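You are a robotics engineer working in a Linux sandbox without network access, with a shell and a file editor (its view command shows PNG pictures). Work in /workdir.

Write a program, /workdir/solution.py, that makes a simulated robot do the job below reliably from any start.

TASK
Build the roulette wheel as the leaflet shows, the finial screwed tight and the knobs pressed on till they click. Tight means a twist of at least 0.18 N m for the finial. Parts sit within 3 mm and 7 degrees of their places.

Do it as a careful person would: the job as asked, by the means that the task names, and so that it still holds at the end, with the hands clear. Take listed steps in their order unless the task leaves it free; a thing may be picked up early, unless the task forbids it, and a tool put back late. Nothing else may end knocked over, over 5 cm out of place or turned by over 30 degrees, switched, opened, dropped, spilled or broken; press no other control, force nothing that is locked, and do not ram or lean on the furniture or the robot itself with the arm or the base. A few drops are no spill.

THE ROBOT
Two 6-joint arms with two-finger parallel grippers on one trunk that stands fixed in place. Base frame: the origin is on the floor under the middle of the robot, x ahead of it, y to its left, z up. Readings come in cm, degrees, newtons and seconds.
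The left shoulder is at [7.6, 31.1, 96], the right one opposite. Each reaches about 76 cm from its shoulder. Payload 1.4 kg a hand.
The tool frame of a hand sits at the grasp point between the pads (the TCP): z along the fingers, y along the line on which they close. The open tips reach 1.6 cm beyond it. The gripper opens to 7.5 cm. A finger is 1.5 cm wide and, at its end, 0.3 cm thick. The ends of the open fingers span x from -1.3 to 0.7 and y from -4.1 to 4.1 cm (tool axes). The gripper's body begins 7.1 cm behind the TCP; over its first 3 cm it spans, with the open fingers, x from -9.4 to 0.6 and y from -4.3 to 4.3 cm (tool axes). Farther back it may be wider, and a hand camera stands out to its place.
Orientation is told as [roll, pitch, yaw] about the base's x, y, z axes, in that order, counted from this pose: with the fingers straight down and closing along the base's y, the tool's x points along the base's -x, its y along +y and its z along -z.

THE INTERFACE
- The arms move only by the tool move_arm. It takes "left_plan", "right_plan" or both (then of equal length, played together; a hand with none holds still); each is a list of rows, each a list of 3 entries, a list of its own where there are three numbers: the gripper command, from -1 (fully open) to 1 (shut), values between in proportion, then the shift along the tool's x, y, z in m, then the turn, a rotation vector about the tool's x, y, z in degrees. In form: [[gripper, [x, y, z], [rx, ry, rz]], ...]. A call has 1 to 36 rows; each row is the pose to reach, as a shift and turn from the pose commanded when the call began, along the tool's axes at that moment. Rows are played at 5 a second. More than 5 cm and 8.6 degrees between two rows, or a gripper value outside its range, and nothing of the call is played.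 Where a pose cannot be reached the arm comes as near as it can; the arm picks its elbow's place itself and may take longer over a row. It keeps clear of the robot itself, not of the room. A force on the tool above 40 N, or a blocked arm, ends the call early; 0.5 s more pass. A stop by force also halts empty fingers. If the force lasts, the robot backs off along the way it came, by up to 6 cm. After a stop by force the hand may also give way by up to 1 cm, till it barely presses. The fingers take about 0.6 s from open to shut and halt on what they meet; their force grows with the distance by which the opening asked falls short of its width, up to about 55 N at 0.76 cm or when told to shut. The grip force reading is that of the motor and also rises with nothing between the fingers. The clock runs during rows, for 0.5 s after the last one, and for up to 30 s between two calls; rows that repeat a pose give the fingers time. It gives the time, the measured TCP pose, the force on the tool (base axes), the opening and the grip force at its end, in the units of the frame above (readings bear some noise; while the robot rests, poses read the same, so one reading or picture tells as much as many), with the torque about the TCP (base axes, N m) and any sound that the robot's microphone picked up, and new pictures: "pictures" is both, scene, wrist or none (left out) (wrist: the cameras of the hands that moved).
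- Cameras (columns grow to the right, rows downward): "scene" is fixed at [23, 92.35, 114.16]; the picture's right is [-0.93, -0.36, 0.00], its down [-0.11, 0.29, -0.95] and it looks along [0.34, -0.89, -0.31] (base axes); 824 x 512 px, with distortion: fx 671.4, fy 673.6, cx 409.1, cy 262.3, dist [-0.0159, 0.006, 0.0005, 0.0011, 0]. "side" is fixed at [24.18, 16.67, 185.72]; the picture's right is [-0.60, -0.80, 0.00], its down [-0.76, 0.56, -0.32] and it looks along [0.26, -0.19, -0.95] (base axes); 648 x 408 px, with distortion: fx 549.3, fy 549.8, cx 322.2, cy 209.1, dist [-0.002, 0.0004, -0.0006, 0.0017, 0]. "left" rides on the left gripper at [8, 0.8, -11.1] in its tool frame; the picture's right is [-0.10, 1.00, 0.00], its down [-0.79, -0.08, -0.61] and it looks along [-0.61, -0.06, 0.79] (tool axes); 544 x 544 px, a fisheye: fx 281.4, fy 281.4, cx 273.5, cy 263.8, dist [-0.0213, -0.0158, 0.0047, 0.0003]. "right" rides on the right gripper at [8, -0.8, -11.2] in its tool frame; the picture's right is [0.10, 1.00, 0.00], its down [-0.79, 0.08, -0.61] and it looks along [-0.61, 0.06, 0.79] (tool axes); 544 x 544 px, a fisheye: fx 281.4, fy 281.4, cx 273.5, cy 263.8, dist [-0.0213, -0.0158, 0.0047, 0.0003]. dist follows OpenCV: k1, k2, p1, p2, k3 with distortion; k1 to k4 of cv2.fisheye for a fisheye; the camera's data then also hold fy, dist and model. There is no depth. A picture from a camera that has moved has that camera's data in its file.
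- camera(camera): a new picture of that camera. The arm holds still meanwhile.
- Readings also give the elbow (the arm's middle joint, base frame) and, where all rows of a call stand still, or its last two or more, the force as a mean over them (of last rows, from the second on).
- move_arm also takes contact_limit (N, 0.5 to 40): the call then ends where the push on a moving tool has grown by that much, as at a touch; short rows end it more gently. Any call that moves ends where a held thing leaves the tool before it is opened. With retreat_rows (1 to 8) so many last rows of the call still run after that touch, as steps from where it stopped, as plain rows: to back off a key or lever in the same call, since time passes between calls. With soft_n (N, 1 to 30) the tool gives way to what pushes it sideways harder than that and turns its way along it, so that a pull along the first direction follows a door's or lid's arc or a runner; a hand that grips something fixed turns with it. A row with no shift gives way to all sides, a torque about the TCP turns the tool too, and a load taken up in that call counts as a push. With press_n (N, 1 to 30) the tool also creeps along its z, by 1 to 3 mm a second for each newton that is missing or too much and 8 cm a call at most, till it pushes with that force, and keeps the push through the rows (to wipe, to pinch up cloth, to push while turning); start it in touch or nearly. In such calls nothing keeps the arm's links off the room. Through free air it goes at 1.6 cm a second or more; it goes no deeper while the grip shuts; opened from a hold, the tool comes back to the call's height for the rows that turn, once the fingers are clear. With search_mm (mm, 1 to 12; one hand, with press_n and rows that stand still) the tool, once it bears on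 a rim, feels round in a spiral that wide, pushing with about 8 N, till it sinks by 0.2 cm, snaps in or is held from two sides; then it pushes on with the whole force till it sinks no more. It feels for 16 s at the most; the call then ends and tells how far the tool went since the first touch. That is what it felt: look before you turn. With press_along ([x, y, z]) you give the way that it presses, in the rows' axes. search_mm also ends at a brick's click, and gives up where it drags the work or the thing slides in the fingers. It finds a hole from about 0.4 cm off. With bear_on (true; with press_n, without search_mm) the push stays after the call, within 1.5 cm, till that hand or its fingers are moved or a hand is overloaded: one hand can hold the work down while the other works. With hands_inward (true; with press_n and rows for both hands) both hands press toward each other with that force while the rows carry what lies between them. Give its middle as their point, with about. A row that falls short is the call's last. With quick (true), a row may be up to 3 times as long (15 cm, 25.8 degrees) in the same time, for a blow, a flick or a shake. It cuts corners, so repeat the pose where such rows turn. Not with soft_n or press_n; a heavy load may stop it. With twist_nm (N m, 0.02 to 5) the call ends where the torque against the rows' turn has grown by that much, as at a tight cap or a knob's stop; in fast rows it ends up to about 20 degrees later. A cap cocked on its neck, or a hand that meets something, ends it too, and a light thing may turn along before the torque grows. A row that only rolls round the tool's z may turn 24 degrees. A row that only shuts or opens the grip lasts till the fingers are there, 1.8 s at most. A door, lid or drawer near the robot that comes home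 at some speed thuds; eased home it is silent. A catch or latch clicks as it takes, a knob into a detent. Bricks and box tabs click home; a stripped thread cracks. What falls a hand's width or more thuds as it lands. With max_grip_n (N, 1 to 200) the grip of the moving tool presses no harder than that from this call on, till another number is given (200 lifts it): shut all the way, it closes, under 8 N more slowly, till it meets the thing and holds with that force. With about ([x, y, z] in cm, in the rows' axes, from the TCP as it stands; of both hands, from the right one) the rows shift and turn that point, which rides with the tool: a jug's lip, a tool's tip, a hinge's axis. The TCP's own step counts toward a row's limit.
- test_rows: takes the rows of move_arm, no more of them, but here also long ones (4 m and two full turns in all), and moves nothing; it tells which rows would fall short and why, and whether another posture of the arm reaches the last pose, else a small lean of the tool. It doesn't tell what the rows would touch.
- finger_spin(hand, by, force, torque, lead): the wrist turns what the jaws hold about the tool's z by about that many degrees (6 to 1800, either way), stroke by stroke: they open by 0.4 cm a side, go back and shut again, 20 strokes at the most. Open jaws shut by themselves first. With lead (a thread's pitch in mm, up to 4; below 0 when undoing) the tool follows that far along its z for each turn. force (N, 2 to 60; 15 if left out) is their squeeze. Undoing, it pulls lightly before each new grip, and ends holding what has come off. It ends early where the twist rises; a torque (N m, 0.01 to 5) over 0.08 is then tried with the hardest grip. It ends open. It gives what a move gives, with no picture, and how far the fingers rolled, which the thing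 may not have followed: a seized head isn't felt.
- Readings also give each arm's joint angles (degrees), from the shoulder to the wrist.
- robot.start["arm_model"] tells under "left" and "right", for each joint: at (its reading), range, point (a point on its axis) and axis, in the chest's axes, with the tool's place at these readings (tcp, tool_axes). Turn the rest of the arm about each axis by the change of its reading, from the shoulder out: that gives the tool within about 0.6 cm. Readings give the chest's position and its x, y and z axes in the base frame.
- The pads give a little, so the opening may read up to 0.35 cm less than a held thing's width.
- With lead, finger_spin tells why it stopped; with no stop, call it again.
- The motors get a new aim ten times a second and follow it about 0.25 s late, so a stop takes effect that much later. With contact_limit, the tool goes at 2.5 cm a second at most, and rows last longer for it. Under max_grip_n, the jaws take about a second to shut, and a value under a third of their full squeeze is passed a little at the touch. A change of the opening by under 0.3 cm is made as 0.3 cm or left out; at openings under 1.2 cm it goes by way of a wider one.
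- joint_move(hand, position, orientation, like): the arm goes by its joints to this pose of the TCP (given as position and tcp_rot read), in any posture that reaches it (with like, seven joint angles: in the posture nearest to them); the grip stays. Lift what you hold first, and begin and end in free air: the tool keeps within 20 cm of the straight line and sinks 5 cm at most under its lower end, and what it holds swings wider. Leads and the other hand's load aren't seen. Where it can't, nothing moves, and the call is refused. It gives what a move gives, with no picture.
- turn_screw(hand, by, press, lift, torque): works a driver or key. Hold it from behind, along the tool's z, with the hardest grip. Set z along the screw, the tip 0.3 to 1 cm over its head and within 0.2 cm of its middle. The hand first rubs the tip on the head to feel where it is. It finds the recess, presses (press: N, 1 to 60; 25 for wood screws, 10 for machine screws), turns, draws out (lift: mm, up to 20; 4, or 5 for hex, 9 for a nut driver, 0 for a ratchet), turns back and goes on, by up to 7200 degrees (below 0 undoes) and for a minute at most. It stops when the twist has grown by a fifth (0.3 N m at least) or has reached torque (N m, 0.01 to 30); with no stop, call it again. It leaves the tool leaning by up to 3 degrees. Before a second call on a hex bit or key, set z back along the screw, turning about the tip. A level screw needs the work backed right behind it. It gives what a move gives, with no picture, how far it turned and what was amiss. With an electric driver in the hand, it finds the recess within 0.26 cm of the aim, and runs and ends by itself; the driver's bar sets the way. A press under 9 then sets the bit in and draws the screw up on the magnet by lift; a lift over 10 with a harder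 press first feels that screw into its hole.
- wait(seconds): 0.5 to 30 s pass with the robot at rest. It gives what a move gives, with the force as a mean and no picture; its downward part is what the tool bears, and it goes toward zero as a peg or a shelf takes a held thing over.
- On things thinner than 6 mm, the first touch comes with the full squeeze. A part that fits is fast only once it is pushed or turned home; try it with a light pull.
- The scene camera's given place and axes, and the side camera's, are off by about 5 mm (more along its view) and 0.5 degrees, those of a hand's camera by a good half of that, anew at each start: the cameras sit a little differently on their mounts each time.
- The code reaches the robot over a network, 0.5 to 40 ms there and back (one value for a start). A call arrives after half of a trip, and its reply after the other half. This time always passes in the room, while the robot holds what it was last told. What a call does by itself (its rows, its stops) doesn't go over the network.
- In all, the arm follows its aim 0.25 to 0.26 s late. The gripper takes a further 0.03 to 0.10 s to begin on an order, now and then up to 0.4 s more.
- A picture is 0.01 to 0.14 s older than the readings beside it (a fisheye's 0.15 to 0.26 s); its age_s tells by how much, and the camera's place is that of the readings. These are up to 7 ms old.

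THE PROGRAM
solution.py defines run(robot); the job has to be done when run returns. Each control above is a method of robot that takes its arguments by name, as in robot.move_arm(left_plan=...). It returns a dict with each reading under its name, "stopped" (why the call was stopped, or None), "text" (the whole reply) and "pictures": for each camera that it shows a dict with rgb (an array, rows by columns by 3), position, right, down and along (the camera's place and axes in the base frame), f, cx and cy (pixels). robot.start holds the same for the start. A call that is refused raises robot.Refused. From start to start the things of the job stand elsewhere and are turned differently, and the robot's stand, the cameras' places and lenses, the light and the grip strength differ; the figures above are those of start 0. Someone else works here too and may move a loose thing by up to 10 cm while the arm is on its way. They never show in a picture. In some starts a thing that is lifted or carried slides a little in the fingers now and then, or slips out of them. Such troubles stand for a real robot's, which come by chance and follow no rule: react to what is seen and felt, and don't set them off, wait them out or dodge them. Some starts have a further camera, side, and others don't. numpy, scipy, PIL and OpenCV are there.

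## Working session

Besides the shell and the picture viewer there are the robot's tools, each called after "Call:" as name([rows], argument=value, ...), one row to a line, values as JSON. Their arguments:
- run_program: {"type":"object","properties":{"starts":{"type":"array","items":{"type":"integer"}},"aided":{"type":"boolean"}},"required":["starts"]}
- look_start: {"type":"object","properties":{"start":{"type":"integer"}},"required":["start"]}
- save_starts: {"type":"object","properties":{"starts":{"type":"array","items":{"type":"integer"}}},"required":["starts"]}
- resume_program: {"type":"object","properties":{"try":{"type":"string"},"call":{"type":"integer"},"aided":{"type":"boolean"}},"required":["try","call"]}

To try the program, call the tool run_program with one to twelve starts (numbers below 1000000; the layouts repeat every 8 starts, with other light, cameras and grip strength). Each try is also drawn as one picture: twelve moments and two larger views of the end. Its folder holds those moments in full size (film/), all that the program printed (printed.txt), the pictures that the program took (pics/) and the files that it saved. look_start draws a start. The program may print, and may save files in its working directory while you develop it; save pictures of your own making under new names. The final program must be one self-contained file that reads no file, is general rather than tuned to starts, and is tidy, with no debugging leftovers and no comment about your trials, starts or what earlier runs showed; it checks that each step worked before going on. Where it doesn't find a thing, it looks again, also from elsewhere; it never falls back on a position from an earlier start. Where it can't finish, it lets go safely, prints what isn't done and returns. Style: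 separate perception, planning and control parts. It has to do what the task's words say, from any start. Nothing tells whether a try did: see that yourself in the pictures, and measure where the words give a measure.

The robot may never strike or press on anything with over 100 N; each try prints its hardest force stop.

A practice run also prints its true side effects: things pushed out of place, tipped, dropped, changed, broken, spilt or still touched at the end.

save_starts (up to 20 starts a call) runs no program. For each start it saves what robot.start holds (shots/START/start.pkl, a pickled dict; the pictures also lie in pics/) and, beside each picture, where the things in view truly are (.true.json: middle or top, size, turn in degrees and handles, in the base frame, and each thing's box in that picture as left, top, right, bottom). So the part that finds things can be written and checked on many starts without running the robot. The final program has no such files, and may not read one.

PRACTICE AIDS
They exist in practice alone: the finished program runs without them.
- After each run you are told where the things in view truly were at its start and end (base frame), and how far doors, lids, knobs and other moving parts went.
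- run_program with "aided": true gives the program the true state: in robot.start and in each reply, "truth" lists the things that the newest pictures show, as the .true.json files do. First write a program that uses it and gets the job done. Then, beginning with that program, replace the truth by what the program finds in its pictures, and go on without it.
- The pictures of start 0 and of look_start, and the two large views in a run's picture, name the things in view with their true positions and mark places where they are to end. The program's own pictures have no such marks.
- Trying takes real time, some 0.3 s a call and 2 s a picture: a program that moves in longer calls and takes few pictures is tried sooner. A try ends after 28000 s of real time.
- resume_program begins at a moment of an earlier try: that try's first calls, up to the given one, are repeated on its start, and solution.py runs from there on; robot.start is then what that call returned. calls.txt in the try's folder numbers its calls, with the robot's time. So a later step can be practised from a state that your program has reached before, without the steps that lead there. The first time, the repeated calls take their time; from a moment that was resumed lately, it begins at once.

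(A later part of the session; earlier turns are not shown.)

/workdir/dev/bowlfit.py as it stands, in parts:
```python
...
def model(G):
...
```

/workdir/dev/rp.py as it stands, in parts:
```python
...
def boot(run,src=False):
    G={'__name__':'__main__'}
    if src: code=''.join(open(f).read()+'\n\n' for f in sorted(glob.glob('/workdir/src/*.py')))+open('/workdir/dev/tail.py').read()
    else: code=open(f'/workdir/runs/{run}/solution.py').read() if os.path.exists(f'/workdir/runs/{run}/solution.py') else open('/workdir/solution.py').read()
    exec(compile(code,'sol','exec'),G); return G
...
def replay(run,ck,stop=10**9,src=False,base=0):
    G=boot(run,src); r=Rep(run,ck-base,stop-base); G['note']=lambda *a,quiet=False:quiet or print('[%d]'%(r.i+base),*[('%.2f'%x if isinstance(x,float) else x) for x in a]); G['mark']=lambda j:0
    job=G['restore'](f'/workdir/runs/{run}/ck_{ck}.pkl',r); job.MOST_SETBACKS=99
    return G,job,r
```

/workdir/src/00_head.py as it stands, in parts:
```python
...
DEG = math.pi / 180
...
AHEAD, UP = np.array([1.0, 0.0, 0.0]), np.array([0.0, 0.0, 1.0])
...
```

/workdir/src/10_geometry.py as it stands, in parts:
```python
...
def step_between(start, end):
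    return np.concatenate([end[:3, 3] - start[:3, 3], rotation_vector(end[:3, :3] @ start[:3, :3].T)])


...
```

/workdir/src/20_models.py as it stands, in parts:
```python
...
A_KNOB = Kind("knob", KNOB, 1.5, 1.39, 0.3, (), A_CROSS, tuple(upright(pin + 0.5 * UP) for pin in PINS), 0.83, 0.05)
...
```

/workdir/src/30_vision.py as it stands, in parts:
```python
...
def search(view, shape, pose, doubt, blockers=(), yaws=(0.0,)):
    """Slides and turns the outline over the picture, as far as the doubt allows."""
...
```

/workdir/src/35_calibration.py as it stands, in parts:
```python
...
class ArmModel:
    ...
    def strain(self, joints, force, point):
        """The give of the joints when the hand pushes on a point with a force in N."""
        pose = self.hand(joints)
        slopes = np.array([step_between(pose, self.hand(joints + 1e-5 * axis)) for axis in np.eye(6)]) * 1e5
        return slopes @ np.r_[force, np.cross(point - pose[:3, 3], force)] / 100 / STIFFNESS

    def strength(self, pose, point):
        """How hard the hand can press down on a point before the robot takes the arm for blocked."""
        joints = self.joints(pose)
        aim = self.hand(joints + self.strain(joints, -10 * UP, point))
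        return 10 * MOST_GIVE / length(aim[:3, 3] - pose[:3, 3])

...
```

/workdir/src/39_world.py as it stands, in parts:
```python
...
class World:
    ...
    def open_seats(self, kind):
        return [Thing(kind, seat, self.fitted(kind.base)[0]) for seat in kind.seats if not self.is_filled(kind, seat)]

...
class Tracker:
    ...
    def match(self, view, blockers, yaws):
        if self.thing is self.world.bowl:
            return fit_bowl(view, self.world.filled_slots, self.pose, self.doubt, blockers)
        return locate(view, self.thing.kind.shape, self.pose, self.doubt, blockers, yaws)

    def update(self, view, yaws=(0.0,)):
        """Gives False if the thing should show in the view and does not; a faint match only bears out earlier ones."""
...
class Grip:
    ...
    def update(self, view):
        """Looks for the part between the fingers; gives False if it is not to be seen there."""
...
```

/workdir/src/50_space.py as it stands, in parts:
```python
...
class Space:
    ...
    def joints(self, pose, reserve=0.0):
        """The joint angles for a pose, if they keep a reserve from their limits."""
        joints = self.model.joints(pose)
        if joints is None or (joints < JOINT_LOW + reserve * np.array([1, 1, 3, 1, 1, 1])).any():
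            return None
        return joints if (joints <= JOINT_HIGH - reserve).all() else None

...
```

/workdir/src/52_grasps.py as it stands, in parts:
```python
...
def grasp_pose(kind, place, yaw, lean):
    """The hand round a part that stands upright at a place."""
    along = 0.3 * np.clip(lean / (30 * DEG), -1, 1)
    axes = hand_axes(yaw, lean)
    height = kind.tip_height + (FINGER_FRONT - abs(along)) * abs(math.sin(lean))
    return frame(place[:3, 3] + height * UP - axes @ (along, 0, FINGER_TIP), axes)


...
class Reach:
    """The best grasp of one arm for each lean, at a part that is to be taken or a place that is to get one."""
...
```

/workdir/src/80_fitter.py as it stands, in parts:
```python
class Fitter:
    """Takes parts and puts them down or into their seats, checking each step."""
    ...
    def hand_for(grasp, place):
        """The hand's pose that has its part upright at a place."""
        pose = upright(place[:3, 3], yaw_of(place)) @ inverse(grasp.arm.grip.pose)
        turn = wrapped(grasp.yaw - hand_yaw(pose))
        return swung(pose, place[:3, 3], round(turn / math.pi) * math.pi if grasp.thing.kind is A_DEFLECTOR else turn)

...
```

View /workdir/m1.png

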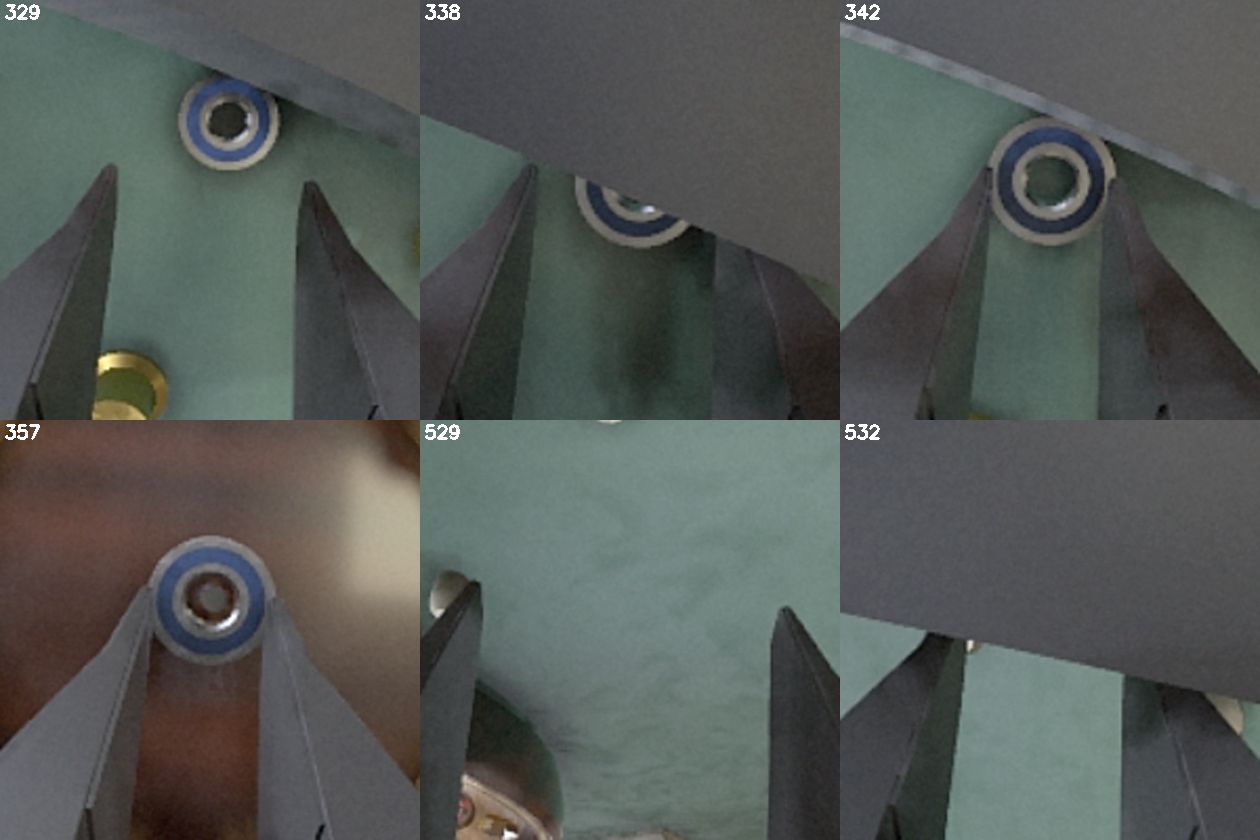

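```bash
cd /workdir; python - <<'E'
import re,glob,collections,numpy as np
D=collections.defaultdict(list)
for f in glob.glob('runs/043_*/quiet.txt'):
    for l in open(f):
        m=re.match(r'\[\d+ \d+s\] settle (\w+) (\w+) (\S+) \[(.*?)\] \[(.*?)\]',l)
        miss=np.array(m[4].split(),float); lag=np.array(m[5].split(),float)
        D[m[2]].append([float(m[3]),*miss,*lag])
for k,v in D.items():
    v=np.array(v); t=v[:,1:4]+v[:,4:7]
    print(k,len(v),'median true lag',np.median(t,0).round(2),'mad miss',(1.48*np.median(abs(v[:,1:4]),0)).round(2),'max lag',abs(v[:,4:]).max(0).round(2))
v=np.array(D['None'])
for lo,hi in((-80,-60),(-60,-45),(-45,-30),(-30,0),(0,90)):
    w=v[(v[:,0]>lo)&(v[:,0]<=hi)]; t=w[:,1:4]+w[:,4:7]; print(lo,hi,len(w),np.median(t,0).round(2),(1.48*np.median(abs(t-np.median(t,0)),0)).round(2))
E
sed -n '/^\[86[0-9] /,/^\[93[0-9] /p' runs/043_start112/notes.txt | grep -E "PLAN|press|enter|held|HEARD|TROUBLE|confirm|see cross" | cut -c1-130 | head -42
```

```text
None 1059 median true lag [0.06 0.01 0.1 ] mad miss [0.07 0.07 0.12] max lag [0.75 0.75 0.87]
deflector 247 median true lag [0.07 0.03 0.1 ] mad miss [0.07 0.07 0.1 ] max lag [0.22 0.2  0.43]
bearing 53 median true lag [0.08 0.03 0.1 ] mad miss [0.09 0.07 0.22] max lag [0.75 0.16 1.8 ]
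rotor 21 median true lag [-0.1  -0.03  0.02] mad miss [0.07 0.09 0.12] max lag [0.16 0.08 0.19]
turret 20 median true lag [0.08 0.06 0.22] mad miss [0.06 0.07 0.1 ] max lag [0.14 0.17 0.33]
cross 22 median true lag [ 0.1  -0.02  0.17] mad miss [0.07 0.09 0.06] max lag [0.14 0.14 0.31]
finial 16 median true lag [0.02 0.01 0.13] mad miss [0.04 0.03 0.04] max lag [0.11 0.12 0.26]
knob 104 median true lag [0.08 0.06 0.15] mad miss [0.06 0.07 0.09] max lag [0.29 0.19 0.28]
-80 -60 20 [ 0.05  0.02 -0.  ] [0.06 0.05 0.28]
-60 -45 77 [0.05 0.01 0.04] [0.07 0.06 0.28]
-45 -30 168 [0.05 0.   0.07] [0.1  0.07 0.21]
-30 0 358 [0.07 0.   0.12] [0.1  0.07 0.13]
0 90 436 [0.07 0.03 0.1 ] [0.09 0.07 0.1 ]
[861 1319s] held 0.76 0.45 [ 0.06  0.01 -0.06 -0.12  1.06  0.03]
[861 1319s] see cross 0.89 0.39 [ 0.04  0.04 -0.02 -0.27  0.11 -0.02]
[864 1325s] enter knob 0.99 [0.14 0.03] 5
[865 1334s] enter knob 0.43 [-0.2   0.05] 4
[866 1337s] enter knob 0.30 [-0.21  0.02] 4
[867 1346s] enter knob 0.28 [-0.2   0.06] 3
[868 1356s] enter knob 0.29 [-0.27  0.  ] 2
[869 1365s] entered knob 0.26 [-0.26  0.04] 1
[870 1367s] press 3 16.28 [-0.2   0.07  0.12  0.3   0.43 -0.27] 
[871 1370s] press 6 16.28 [-0.55  0.26 -0.1  -0.74 -1.2  -0.18] 
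[872 1372s] press 9 16.28 [-0.72  0.3  -0.26 -2.25 -3.46 -0.21] 
[873 1375s] press 13 16.28 [-0.78  0.34 -0.35 -2.42 -3.47 -0.1 ] 
[874 1377s] press 16 16.28 [-0.87  0.28 -0.4  -2.35 -3.26 -0.25] 
[875 1380s] press 19 16.28 [-0.87  0.36 -0.41 -2.42 -3.36 -0.1 ] 
[877 1384s] TROUBLE a knob does not click on click_on:2268 <seat:2225 <put:2195 <fetch:2517 <advance:2502
[882 1390s] held 0.82 0.49 [-0.03  0.    0.07  0.01 -0.72 -0.  ]
[882 1391s] see cross 0.84 0.51 [ 0.02  0.08  0.03 -0.39  0.28  2.05]
[884 1393s] held 0.88 0.50 [-0.    0.02  0.1  -0.16 -0.36  0.07]
[884 1393s] see cross 0.83 0.45 [-0.03 -0.   -0.01  0.08 -0.08  0.12]
[887 1399s] enter knob 0.40 [-0.09  0.02] 5
[888 1402s] entered knob 0.15 [-0.09  0.04] 5
[889 1404s] press 3 16.47 [-0.25  0.17 -0.02  0.29  0.48 -0.07] 
[890 1407s] press 6 16.47 [-0.59  0.34 -0.26 -0.58 -0.86 -0.19] 
[891 1409s] press 9 16.47 [-0.76  0.36 -0.4  -2.09 -3.32 -0.1 ] 
[892 1411s] press 13 16.47 [-0.8   0.41 -0.48 -2.09 -3.32 -0.1 ] 
[893 1413s] press 16 16.47 [-0.89  0.36 -0.53 -2.09 -3.31 -0.1 ] 
[894 1416s] press 19 16.47 [-0.93  0.35 -0.54 -2.18 -3.32 -0.15] 
[896 1421s] TROUBLE a knob does not click on click_on:2268 <seat:2225 <put:2195 <finish_carry:2528 <advance:2496
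[901 1428s] held 0.88 0.52 [-0.    0.05  0.09  0.02 -0.4  -0.01]
[901 1428s] see cross 0.87 0.50 [ 0.03  0.06  0.05 -0.32  0.14 -0.4 ]
[903 1431s] held 0.81 0.50 [ 0.01  0.01  0.08 -0.04 -0.53  0.02]
[903 1431s] see cross 0.82 0.46 [-0.02 -0.06 -0.05 -0.03 -0.12  0.11]
[905 1435s] enter knob 0.74 [-0.06 -0.01] 5
[906 1444s] entered knob 0.22 [-0.12  0.02] 4
[907 1446s] press 3 16.53 [-0.29  0.1   0.03  0.33  0.71  0.05] 
[908 1448s] press 6 16.53 [-0.61  0.33 -0.23 -0.63 -0.92 -0.01] 
[909 1450s] press 9 16.53 [-0.8   0.29 -0.36 -2.14 -3.48 -0.22] 
[910 1453s] press 13 16.53 [-0.84  0.31 -0.43 -2.15 -3.38 -0.22] 
[911 1455s] press 16 16.53 [-0.91  0.35 -0.5  -2.14 -3.38 -0.12] 
[912 1457s] press 19 16.53 [-0.89  0.4  -0.52 -2.07 -3.18 -0.17] 
[914 1462s] TROUBLE a knob does not click on click_on:2268 <seat:2225 <put:2195 <finish_carry:2528 <advance:2496
[919 1470s] held 0.88 0.51 [-0.05  0.02  0.12  0.16 -0.62 -0.07]
```

```bash
cd /workdir; sed -n '/^\[57[0-9] /,/^\[74[0-9] /p' runs/043_start117/notes.txt | grep -E "PLAN|press|enter|held|slid|HEARD|TROUBLE|confirm|cross|spin" | cut -c1-130 | head -120
```

```text
[576 914s] held 0.98 0.41 [-0.   -0.02 -0.01  0.05  0.42 -0.01]
[579 920s] held 0.95 0.42 [ 0.    0.01 -0.06  0.12  0.57 -0.02]
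[579 920s] see cross 0.86 0.62 [ 0.09  0.1  -0.01 -0.08 -0.02 -0.32]
[581 923s] held 0.86 0.37 [-0.02 -0.01  0.02 -0.12  0.3   0.02]
[581 923s] see cross 0.86 0.57 [ 0.    0.   -0.02 -0.04  0.01 -0.06]
[583 928s] enter knob 0.62 [-0.03  0.02] 5
[584 938s] enter knob 0.60 [-0.03 -0.03] 4
[585 948s] enter knob 0.61 [-0.09  0.01] 3
[586 959s] enter knob 0.58 [-0.11  0.01] 2
[587 969s] enter knob 0.52 [-0.15  0.11] 1
[588 979s] enter knob 0.45 [-0.15  0.21] 0
[588 979s] entered knob 0.45 [-0.15  0.21] 0
[589 981s] press 3 43.81 [-0.04  0.19  0.34  0.81  0.09  0.19] 
[590 983s] press 6 43.81 [-0.09  0.38  0.3  -1.14 -1.28  0.11] 
[591 985s] press 9 43.81 [-0.17  0.51  0.25 -3.6  -3.32  0.14] 
[592 988s] press 13 43.81 [-0.16  0.53  0.21 -3.7  -3.32  0.02] 
[593 990s] press 16 43.81 [-0.14  0.54  0.2  -3.81 -3.23  0.  ] 
[594 993s] press 19 43.81 [-0.16  0.51  0.1  -3.83 -3.03 -0.09] 
[595 995s] press 22 43.81 [-0.21  0.49 -0.03 -3.74 -2.92 -0.17] 
[596 998s] press 25 43.81 [-0.31  0.53 -0.17 -3.96 -2.64 -0.1 ] 
[598 1002s] TROUBLE a knob does not click on click_on:2268 <seat:2225 <put:2195 <fetch:2517 <advance:2502
[603 1010s] held 0.89 0.37 [-0.04  0.01 -0.01 -0.05 -0.06  0.01]
[603 1010s] see cross 0.83 0.71 [-0.05 -0.03  0.03  0.44 -0.11 -9.52]
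[605 1013s] held 0.89 0.41 [-0.02 -0.   -0.01  0.14  0.05 -0.02]
[605 1013s] see cross 0.87 0.60 [ 0.03  0.03 -0.03  0.03 -0.14  0.07]
[607 1018s] enter knob 0.45 [ 0.14 -0.05] 5
[608 1021s] entered knob -0.02 [ 0.16 -0.02] 5
[609 1023s] press 3 45.20 [-0.01  0.05 -0.04  0.07 -0.   -0.06] 
[610 1026s] press 6 45.20 [-0.23  0.41 -0.2  -1.19 -0.22  0.01] 
[611 1028s] press 9 45.20 [-0.36  0.66 -0.37 -3.82 -1.57 -0.21] 
[612 1030s] press 13 45.20 [-0.4   0.7  -0.41 -3.92 -1.58 -0.03] 
[613 1032s] HEARD snap
[613 1032s] press 16 45.20 [-0.41  0.6  -0.53 -4.04 -1.38 -0.24] snap
[619 1042s] see cross 0.87 0.48 [ 0.02 -0.11 -0.02 -0.01 -0.07  1.32]
[619 1042s] confirm knob 0.93 1.00 [ 0.1   0.05 -0.03 -0.05 -1.49 -0.01]
[622 1045s] cross 0.67 [ 0.05 -0.05  0.04 -0.51  0.08  0.78]
[625 1049s] cross 0.77 [ 0.05 -0.12  0.04 -0.02 -0.06  1.67]
[625 1050s] PLAN knob right 0.6 lean 15 yaws 44 -12 [44.05  7.22] [ 34.29 -35.76  85.02]
[635 1063s] held 0.97 0.45 [-0.06 -0.02 -0.05  0.12  0.04 -0.03]
[638 1070s] held 0.92 0.43 [-0.07 -0.   -0.03  0.1   0.1  -0.03]
[638 1070s] see cross 0.84 0.53 [ 0.   -0.   -0.04  0.26 -0.23 -0.57]
[640 1073s] held 0.92 0.45 [-0.09  0.   -0.01  0.13 -0.19 -0.03]
[640 1073s] see cross 0.84 0.49 [ 0.01 -0.   -0.02 -0.09 -0.27 -0.14]
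[642 1078s] enter knob 0.56 [0.11 0.06] 5
[643 1088s] entered knob 0.24 [0.03 0.01] 4
[644 1090s] press 3 31.24 [ 0.   -0.    0.06  0.14 -0.08  0.32] 
[645 1093s] press 6 31.24 [ 0.08 -0.26 -0.04  1.68  1.02 -0.16] 
[646 1096s] press 9 31.24 [ 0.24 -0.61 -0.24  3.84  2.19  0.05] 
[647 1098s] press 13 31.24 [ 0.24 -0.57 -0.31  4.05  2.25  0.19] 
[648 1100s] HEARD snap
[648 1100s] press 16 31.24 [ 0.23 -0.57 -0.44  4.1   2.44  0.19] snap
[654 1111s] see cross 0.81 0.50 [-0.02  0.18 -0.04 -0.14 -0.48 -1.05]
[654 1111s] confirm knob 0.91 1.00 [ 0.07 -0.05  0.07  0.15 -0.55  0.  ]
[654 1112s] PLAN knob right 7.0 lean -20 yaws 7 61 [16.6  -5.37] [ 36.38 -29.72  84.96]
[673 1141s] held 0.94 0.59 [ 0.27 -0.02  0.17  0.11 -0.7   0.04]
[673 1141s] slid 0.94 0.57 [ 0.19 -0.    0.32  0.16  0.32  0.06]
[673 1141s] see cross 0.85 0.39 [-0.29  0.11 -0.52  0.06  0.29 -0.58]
[675 1144s] held 0.92 0.57 [-0.   -0.01  0.01 -0.12 -0.03 -0.04]
[675 1145s] see cross 0.83 0.40 [0.02 0.07 0.07 0.08 0.3  0.01]
[677 1151s] enter knob 0.78 [ 0.11 -0.05] 5
[678 1162s] enter knob 0.76 [ 0.14 -0.02] 4
[679 1172s] enter knob 0.76 [ 0.17 -0.06] 3
[680 1184s] enter knob 0.76 [ 0.19 -0.1 ] 2
[681 1194s] enter knob 0.72 [ 0.18 -0.03] 1
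[682 1205s] enter knob 0.72 [ 0.2  -0.08] 0
[682 1205s] TROUBLE the knob does not go into its seat enter:2251 <seat:2223 <put:2195 <fetch:2517 <advance:2502
[687 1214s] held 0.94 0.59 [ 0.01 -0.03 -0.   -0.25  0.34 -0.09]
[687 1214s] see cross 0.82 0.47 [ 0.07 -0.12  0.05  0.11  0.06 -1.72]
[689 1218s] held 0.98 0.59 [ 0.01 -0.02  0.01  0.05 -0.62  0.02]
[689 1218s] see cross 0.84 0.42 [ 0.   -0.02 -0.    0.2   0.1  -0.05]
[691 1224s] enter knob 0.68 [0.1  0.01] 5
[692 1235s] enter knob 0.68 [0.12 0.02] 4
[693 1247s] enter knob 0.66 [ 0.19 -0.13] 3
[694 1258s] enter knob 0.65 [ 0.23 -0.21] 2
[695 1267s] enter knob 0.62 [ 0.22 -0.15] 1
[696 1277s] enter knob 0.59 [ 0.26 -0.11] 0
[696 1277s] TROUBLE the knob does not go into its seat enter:2251 <seat:2223 <put:2195 <finish_carry:2528 <advance:2496
[701 1285s] held 0.94 0.59 [ 0.01 -0.03  0.01 -0.03 -0.1  -0.01]
[701 1286s] see cross 0.67 0.39 [-0.39  0.   -0.48  0.15  0.44 -1.64]
[701 1286s] TROUBLE the cross is not to be found look:2121 <seat:2220 <put:2195 <finish_carry:2528 <advance:2496
[703 1289s] TROUBLE the bowl is nowhere to be seen seek_bowl:2100 <recover:2579 <build:2483
[708 1296s] held 0.99 0.62 [-0.   -0.03  0.02 -0.34 -0.52 -0.12]
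[716 1307s] cross 0.71 [ 0.26  0.    0.31  1.12 -1.05 -3.78]
[719 1310s] cross 0.63 [-0.08  0.    0.5   0.94  0.64 -5.04]
[722 1315s] cross 0.72 [ 0.15  0.01  0.45  0.01  0.06 -3.73]
[722 1315s] TROUBLE the bowl is not to be found find_cross:2436 <present_pin:2557 <advance:2501 <build:2484
[730 1326s] cross 0.61 [ 0.16 -0.06  0.07 -0.89 -0.76 -5.35]
[733 1330s] cross 0.71 [ 0.18 -0.25  0.09  0.07 -0.24 -3.43]
[736 1335s] cross 0.64 [ 0.11 -0.09 -0.37  0.22 -0.34 -4.94]
[736 1335s] TROUBLE the bowl is not to be found find_cross:2436 <present_pin:2557 <advance:2501 <build:2484
```

```bash
cd /workdir; cat > dev/ent.py <<'E'
import re,glob,sys,numpy as np,math
for f in sorted(glob.glob('runs/%s_*/notes.txt'%sys.argv[1])):
    out=[]; first=None
    for l in open(f):
        m=re.search(r'PLAN (\w+) (\w+) \S+ lean (\S+) yaws (\S+) (\S+)',l)
        if m: plan=m.groups(); first=None
        m=re.search(r'(enter|entered) (\w+) (\S+) \[(.*?)\] (\d)',l)
        if m:
            y=math.radians(float(plan[4])); v=np.array(m[4].split(),float); v=np.array([[math.cos(y),math.sin(y)],[-math.sin(y),math.cos(y)]])@v
            if first is None: first=(float(m[3]),v)
            if m[1]=='entered':
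                out.append('%s%s l%s h%.2f(%+.2f,%+.2f)%s'%(m[2][:3],plan[1][0],plan[2],first[0],*first[1],'' if m[5]=='5' else ' R%d>(%+.2f,%+.2f)'%(5-int(m[5]),*v))); first=None
        if 'does not go' in l: out.append('%s FAIL h%.2f'%(plan[0][:3],first[0])); first=None
    print(f[5:17],'; '.join(out))
E
python dev/ent.py 043; grep -E "PLAN knob|spin|\] cross" runs/043_start112/notes.txt runs/043_start116/notes.txt | cut -d: -f2- | cut -c1-120 | head -34
```

```text
043_start112 defr l30 h0.70(+0.18,+0.01) R1>(+0.05,-0.04); defr l25 h0.97(+0.03,-0.22) R1>(+0.06,+0.00); defr l15 h0.41(+0.02,-0.04); defr l45 h0.70(+0.07,+0.04) R1>(+0.11,+0.02); defr l15 h0.88(+0.01,-0.08) R1>(+0.18,-0.04); defr l10 h0.61(-0.02,-0.05); defr l25 h0.57(+0.15,-0.00); defr l10 h0.66(+0.05,+0.07) R1>(+0.04,-0.05); beal l15 h2.97(+0.05,-0.07); rotr l35 h2.20(+0.10,-0.00) R1>(+0.03,+0.13); turl l15 h5.14(+0.12,+0.05); crol l30 h2.03(-0.01,+0.00) R1>(+0.00,-0.11); finl l20 h-0.08(+0.04,+0.01); knol l10 h0.37(+0.10,-0.04); knol l10 h0.40(+0.09,-0.00); knol l15 h0.99(+0.14,+0.03) R4>(-0.26,+0.04); knol l15 h0.40(-0.09,+0.02); knol l15 h0.74(-0.06,-0.01) R1>(-0.12,+0.02); knol l10 h0.40(+0.10,-0.04)
043_start113 defr l40 h0.89(+0.28,+0.23) R1>(+0.14,+0.06); defr l40 h0.92(+0.06,-0.11) R2>(-0.02,-0.07); defr l40 h0.73(+0.28,-0.14) R1>(+0.13,+0.13); defr l25 h0.65(+0.10,-0.02) R1>(+0.06,-0.05); defr l10 h0.97(-0.07,+0.03) R2>(+0.04,+0.06); defr l15 h0.66(-0.05,-0.10) R2>(+0.10,+0.05); defr l25 h0.81(+0.29,+0.20) R1>(+0.17,+0.05); defr l40 h0.81(+0.25,+0.24) R1>(-0.04,+0.02)
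043_start114 defr l10 h0.47(+0.07,+0.00); defr l10 h0.47(+0.02,+0.03); defr l10 h0.40(-0.01,-0.04); defr l10 h0.54(-0.09,+0.02); defr l10 h0.47(-0.01,-0.01); defr l10 h0.63(+0.03,-0.03); defr l10 h0.49(-0.04,-0.02); defr l10 h0.69(+0.05,-0.02) R1>(+0.07,-0.03); bea FAIL h2.88; bea FAIL h3.08; bea FAIL h2.94; bear l10 h2.89(+0.04,+0.05); rotr l10 h1.88(+0.15,-0.01); turr l10 h5.32(+0.10,-0.00); cror l10 h1.82(+0.05,-0.06); finr l-5 h0.04(+0.15,-0.06); knor l10 h0.44(+0.10,+0.05); knor l10 h0.55(+0.03,+0.05) R1>(+0.02,-0.08); knor l15 h0.45(+0.14,+0.06); knor l0 h0.42(+0.01,+0.02)
043_start115 defr l10 h0.36(+0.02,+0.02); defr l10 h0.59(+0.08,-0.11); defr l10 h0.40(+0.10,+0.01); defr l10 h0.67(-0.03,+0.01) R1>(-0.03,+0.10); defr l10 h0.50(+0.07,-0.09); defr l10 h0.60(+0.12,-0.01); defr l10 h0.40(-0.03,-0.03)
043_start116 defr l35 h0.94(+0.12,-0.13) R1>(+0.10,+0.00); defr l35 h0.82(+0.19,-0.10) R1>(+0.01,-0.02); defr l10 h0.68(+0.14,-0.03) R1>(+0.05,-0.01); defr l20 h0.39(+0.11,+0.00); defr l10 h0.77(+0.13,-0.20) R1>(+0.05,+0.10); defr l10 h0.53(-0.01,-0.04); defr l20 h0.75(+0.11,+0.00) R1>(+0.01,-0.11); defr l30 h0.86(+0.12,+0.12) R1>(+0.08,+0.07); bear l0 h2.68(+0.03,+0.04); rotr l50 h2.20(+0.14,+0.02) R1>(-0.01,-0.05); turr l10 h5.17(+0.12,+0.13); crol l15 h2.29(+0.07,-0.07) R1>(-0.00,+0.05); finr l-5 h-0.03(+0.04,+0.10); knol l5 h0.57(+0.04,-0.07) R1>(+0.02,-0.04); knol l10 h0.55(+0.04,-0.05) R1>(-0.00,-0.05); knor l5 h0.53(+0.01,+0.02)
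043_start117 defr l10 h0.81(-0.03,-0.09) R3>(+0.23,+0.05); defr l10 h0.68(+0.10,+0.04) R1>(+0.07,-0.01); defr l10 h0.43(-0.04,-0.02); defr l10 h0.79(+0.06,-0.01) R1>(+0.06,-0.07); defr l10 h0.53(-0.01,-0.02); defr l10 h0.49(+0.01,-0.01); defr l10 h0.47(+0.02,+0.03); defr l10 h0.43(-0.11,-0.05); bear l10 h2.85(-0.03,-0.03); rotr l10 h1.89(+0.03,-0.08); turr l10 h5.56(-0.05,-0.04) R1>(-0.01,-0.05); cror l10 h1.91(-0.03,+0.03); finr l-20 h0.31(-0.07,+0.04) R1>(+0.12,-0.01); knor l10 h0.42(+0.13,-0.00); knor l10 h0.62(-0.03,+0.02) R5>(-0.13,+0.22); knor l10 h0.45(+0.14,-0.06); knor l15 h0.56(+0.10,+0.08) R1>(+0.03,+0.02); kno FAIL h0.78; kno FAIL h0.68; knor l10 h0.50(+0.07,+0.00)
[605 916s] cross 0.82 [-0.09 -0.05  0.    0.15  0.19 12.25]
[605 918s] PLAN knob left 1.6 lean 10 yaws 10 -26 [48.32 37.49] [48.69  8.82 84.76]
[635 969s] spin left 57.05 57.05 15.00
[640 975s] cross 0.79 [-0.08 -0.18 -0.02  0.2   0.2  -0.85]
[640 975s] spin left 56.42 56.42 15.00
[654 993s] cross 0.73 [-0.13  0.08  0.06 -0.14  0.57  0.48]
[654 995s] PLAN knob left 1.5 lean 10 yaws 6 -29 [55.48 35.06] [46.72  7.04 84.87]
[683 1039s] spin left 90.17 90.17 20.00
[697 1061s] cross 0.74 [ 0.03 -0.   -0.18 -0.73  0.12  0.12]
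[697 1062s] spin left 90.10 90.00 15.00
[711 1084s] cross 0.76 [ 0.05  0.17  0.08 -0.14  0.21  0.62]
[711 1084s] spin left 180.53 140.00 25.00
[726 1110s] cross 0.76 [-0.   -0.14 -0.02 -0.32  0.53 -1.05]
[726 1110s] spin left 129.61 129.61 25.00
[740 1134s] cross 0.75 [ 0.   -0.   -0.1  -0.78 -0.26 -0.81]
[740 1134s] spin left 89.19 89.19 20.00
[754 1156s] cross 0.74 [ 0.02  0.13  0.07 -0.19 -0.17  0.97]
[754 1157s] spin left 180.84 140.00 25.00
[768 1181s] cross 0.75 [-0.1  -0.17  0.03 -0.01  0.46 -0.96]
[768 1181s] spin left 130.10 130.10 25.00
[784 1207s] cross 0.73 [-0.04  0.11 -0.04 -0.61  0.15 -0.36]
[784 1208s] spin left 89.56 89.56 15.00
[789 1214s] cross 0.74 [-0.09  0.    0.08 -0.28  0.19  0.16]
[789 1214s] spin left 89.76 89.76 15.00
[809 1241s] cross 0.75 [ 0.18 -0.   -0.01 -0.09  0.11  0.43]
[809 1242s] spin left 180.33 140.00 25.00
[824 1266s] cross 0.74 [-0.04 -0.07  0.   -0.22  0.52 -0.45]
[824 1267s] spin left 129.97 129.97 25.00
[840 1291s] cross 0.71 [ 0.03  0.03 -0.1  -0.66 -0.05 -0.59]
[843 1294s] cross 0.70 [ 0.07 -0.02 -0.04 -0.22  0.76 -0.51]
[846 1298s] cross 0.80 [-0.04  0.12  0.11 -0.06  0.38 -0.35]
[846 1299s] PLAN knob left 2.6 lean 15 yaws 14 1 [57.42 42.92] [46.85  7.23 84.94]
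[927 1479s] cross 0.74 [-0.04 -0.06 -0.02 -0.24  0.18 -0.12]
[927 1480s] spin left 90.94 90.94 15.00
```

```bash
cd /workdir; grep -h -E "press.*snap" runs/043_*/notes.txt | cut -c1-100; ls runs/043_start112 | grep ck_ | sort -t_ -k2 -n | tail -22 | tr '\n' ' '; cat > dev/q2.py <<'E'
import sys; sys.path.insert(0,'/workdir/dev')
from rp import *
G,job,r=replay('043_start112',877)
globals().update({k:v for k,v in G.items() if k not in('__name__',)})
arm=job.arms[0]; W=job.world
print(arm.grip.lean/DEG, arm.grip.pose)
for seat in W.open_seats(A_KNOB):
    g=Reach(W,arm,seat,0.2)[arm.grip.lean]; print(seat.point,g.cost,g.yaw/DEG)
    if g.cost<9e9:
        P=grasp_pose(A_KNOB,seat.pose,g.yaw,g.lean); Q=Fitter.hand_for(g,seat.pose)
        print(arm.model.strength(P,seat.point),arm.model.strength(Q,seat.point),step_between(P,Q),arm.model.joints(P)/DEG,arm.model.joints(Q)/DEG)
        print(arm.model.strain(arm.model.joints(P),-10*UP,seat.point)/DEG,arm.model.strain(arm.model.joints(Q),-10*UP,seat.point)/DEG)
E
python dev/q2.py
```

```text
[629 959s] press 16 21.91 [-0.39  0.46 -0.6  -3.63 -2.24 -0.19] snap
[677 1031s] press 16 22.35 [-0.76  0.32 -0.57 -1.99 -3.8  -0.18] snap
[1008 1598s] press 16 22.01 [-0.68  0.45 -0.63 -1.92 -3.6  -0.09] snap
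[781 1256s] press 19 35.11 [ 0.55  0.29 -0.59 -1.94  4.51 -0.11] snap
[810 1306s] press 13 37.43 [ 0.21 -0.51 -0.4   4.13  2.42  0.12] snap
[840 1353s] press 16 32.86 [-0.35  0.43 -0.43 -4.38 -1.7  -0.01] snap
[870 1399s] press 16 63.32 [-0.45 -0.31 -0.38  1.9  -4.11 -0.  ] snap
[611 998s] press 16 25.66 [-0.5   0.52 -0.61 -3.42 -2.09 -0.  ] snap
[641 1056s] press 16 21.80 [-0.58 -0.22 -0.76  2.7  -3.55  0.31] snap
[692 1142s] press 16 25.42 [ 0.27 -0.38 -0.51  3.43  2.36  0.33] snap
[560 893s] press 19 47.87 [-0.58 -0.28 -0.51  2.8  -3.67  0.  ] snap
[613 1032s] press 16 45.20 [-0.41  0.6  -0.53 -4.04 -1.38 -0.24] snap
[648 1100s] press 16 31.24 [ 0.23 -0.57 -0.44  4.1   2.44  0.19] snap
[770 1388s] press 16 38.04 [ 0.62  0.25 -0.61 -1.19  4.72  0.01] snap
ck_694.pkl ck_708.pkl ck_723.pkl ck_737.pkl ck_751.pkl ck_765.pkl ck_781.pkl ck_784.pkl ck_804.pkl ck_821.pkl ck_837.pkl ck_877.pkl ck_896.pkl ck_914.pkl ck_924.pkl ck_927.pkl ck_947.pkl ck_961.pkl ck_975.pkl ck_1014.pkl ck_1036.pkl ck_1037.pkl 14.999999999999998 [[-0.88 -0.22 -0.42  0.38]
 [-0.24  0.97 -0.    0.  ]
 [ 0.41  0.1  -0.91  1.8 ]
 [ 0.    0.    0.    1.  ]]
[48.49  0.92 84.85] inf 0.0
[46.84  7.14 84.85] 2.1653963145826656 0.7757203833737942
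20.17480744673874 16.412484864282312 [-0.12 -0.   -0.24  0.   -0.17  0.  ] [-29.05  43.33 -19.93  54.81  10.2  -30.34] [-31.01  35.39  -4.61  39.15  15.5  -30.74]
[ 0.    3.26  1.93  1.09 -0.11 -0.01] [ 0.    3.27  2.14  3.12 -0.96 -0.01]
```

```bash
cd /workdir; for s in 112 113 114 115 116 117; do echo == $s; awk '/PLAN/{k=$4} /slid/{print k, $0}' runs/043_start$s/notes.txt | cut -c1-120; done
```

```text
== 112
deflector [115 181s] slid 0.79 0.76 [-0.08 -0.02  0.06  0.04  0.33  0.26]
deflector [122 190s] slid 0.78 0.78 [ 0.01  0.02 -0.04 -0.12 -0.96 -1.52]
deflector [143 215s] slid 0.76 0.81 [-0.02 -0.01  0.03 -0.16 -0.34  0.31]
deflector [184 265s] slid 0.86 0.66 [ 0.18  0.01  0.05 -0.21  8.65 -0.25]
deflector [208 296s] slid 0.74 0.87 [ 0.47  0.03  0.85  0.2  12.71  0.5 ]
deflector [210 299s] slid 0.85 0.76 [ -0.58  -0.02  -0.74  -0.27 -14.88  -0.26]
deflector [265 366s] slid 0.77 0.75 [-0.02 -0.   -0.    0.23  0.65 -0.76]
deflector [289 393s] slid 0.71 0.76 [-0.   -0.01  0.02 -0.16  1.2  -0.23]
deflector [292 398s] slid 0.82 0.76 [-0.08  0.01  0.09  0.18 -1.36 -0.11]
deflector [294 401s] slid 0.79 0.76 [ 0.   -0.    0.03  0.06  0.92  0.36]
cross [419 572s] slid 0.84 0.75 [ 0.12  0.02 -0.11 -0.37  1.22 -0.06]
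knob [861 1319s] slid 0.88 0.47 [ 0.22  0.   -0.17 -0.02  9.86  0.01]
== 113
deflector [112 188s] slid 0.79 0.87 [  0.22   0.01   0.08  -0.82 -13.08  -1.75]
deflector [117 194s] slid 0.88 0.69 [-0.21 -0.03 -0.1  -0.3  13.61  0.42]
deflector [158 242s] slid 0.78 0.71 [ 0.23  0.05  0.07  0.46 12.11 -0.29]
deflector [160 244s] slid 0.77 0.67 [ 0.05  0.03 -0.03  0.49 -0.6   0.28]
deflector [182 274s] slid 0.80 0.75 [ 0.09  0.01 -0.01  0.32  0.83 -0.48]
deflector [231 338s] slid 0.81 0.78 [-0.04  0.01  0.12  0.17  1.11 -0.08]
deflector [233 340s] slid 0.80 0.76 [-0.1  -0.    0.07  0.2  -1.79  0.23]
== 114
deflector [247 326s] slid 0.84 0.81 [-0.18 -0.01  0.21 -0.25 -1.86 -0.17]
bearing [342 442s] slid 0.93 0.92 [ -0.04   0.01   0.11   0.03 -10.14   0.02]
finial [585 859s] slid 0.90 0.72 [ 0.11  0.01  0.16 -1.17  1.41 -0.16]
== 115
deflector [130 198s] slid 0.78 0.80 [-0.04 -0.02 -0.01  0.07  0.56 -0.1 ]
deflector [153 223s] slid 0.82 0.76 [-0.19 -0.01  0.22  0.02 -2.67 -0.17]
deflector [156 227s] slid 0.75 0.76 [-0.01 -0.01  0.03  0.09  0.66  0.34]
deflector [158 230s] slid 0.80 0.75 [-0.11  0.01  0.14  0.21 -0.3  -0.32]
deflector [175 248s] slid 0.81 0.76 [-0.08 -0.01  0.1   0.    0.47 -0.43]
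deflector [178 253s] slid 0.79 0.76 [-0.13 -0.01  0.14  0.15 -1.82  0.6 ]
deflector [197 272s] slid 0.79 0.78 [-0.01 -0.01  0.03  0.12  1.33 -0.3 ]
deflector [220 303s] slid 0.79 0.76 [-0.14 -0.    0.1  -0.14 -1.49 -0.01]
deflector [225 310s] slid 0.78 0.76 [ 0.05 -0.    0.   -0.35  1.97  0.25]
deflector [242 327s] slid 0.81 0.76 [-0.14 -0.01  0.18  0.16 -1.13 -0.1 ]
== 116
deflector [179 275s] slid 0.80 0.78 [-0.09 -0.01  0.15  0.3  -0.32 -0.55]
finial [410 607s] slid 0.86 0.72 [-0.18  0.    0.17 -0.09  0.26 -0.01]
== 117
deflector [84 157s] slid 0.81 0.76 [-0.1  -0.02  0.17 -0.03 -0.4   0.34]
deflector [86 160s] slid 0.82 0.74 [-0.1   0.01  0.1   0.2  -0.79 -0.5 ]
deflector [108 193s] slid 0.82 0.72 [-0.14 -0.    0.12  0.02 -0.75 -0.17]
deflector [221 331s] slid 0.68 0.76 [-0.   -0.01  0.01 -0.09  0.07 -0.24]
deflector [223 333s] slid 0.77 0.76 [ 0.   -0.01 -0.   -0.13  0.66  0.07]
knob [673 1141s] slid 0.94 0.57 [ 0.19 -0.    0.32  0.16  0.32  0.06]
```

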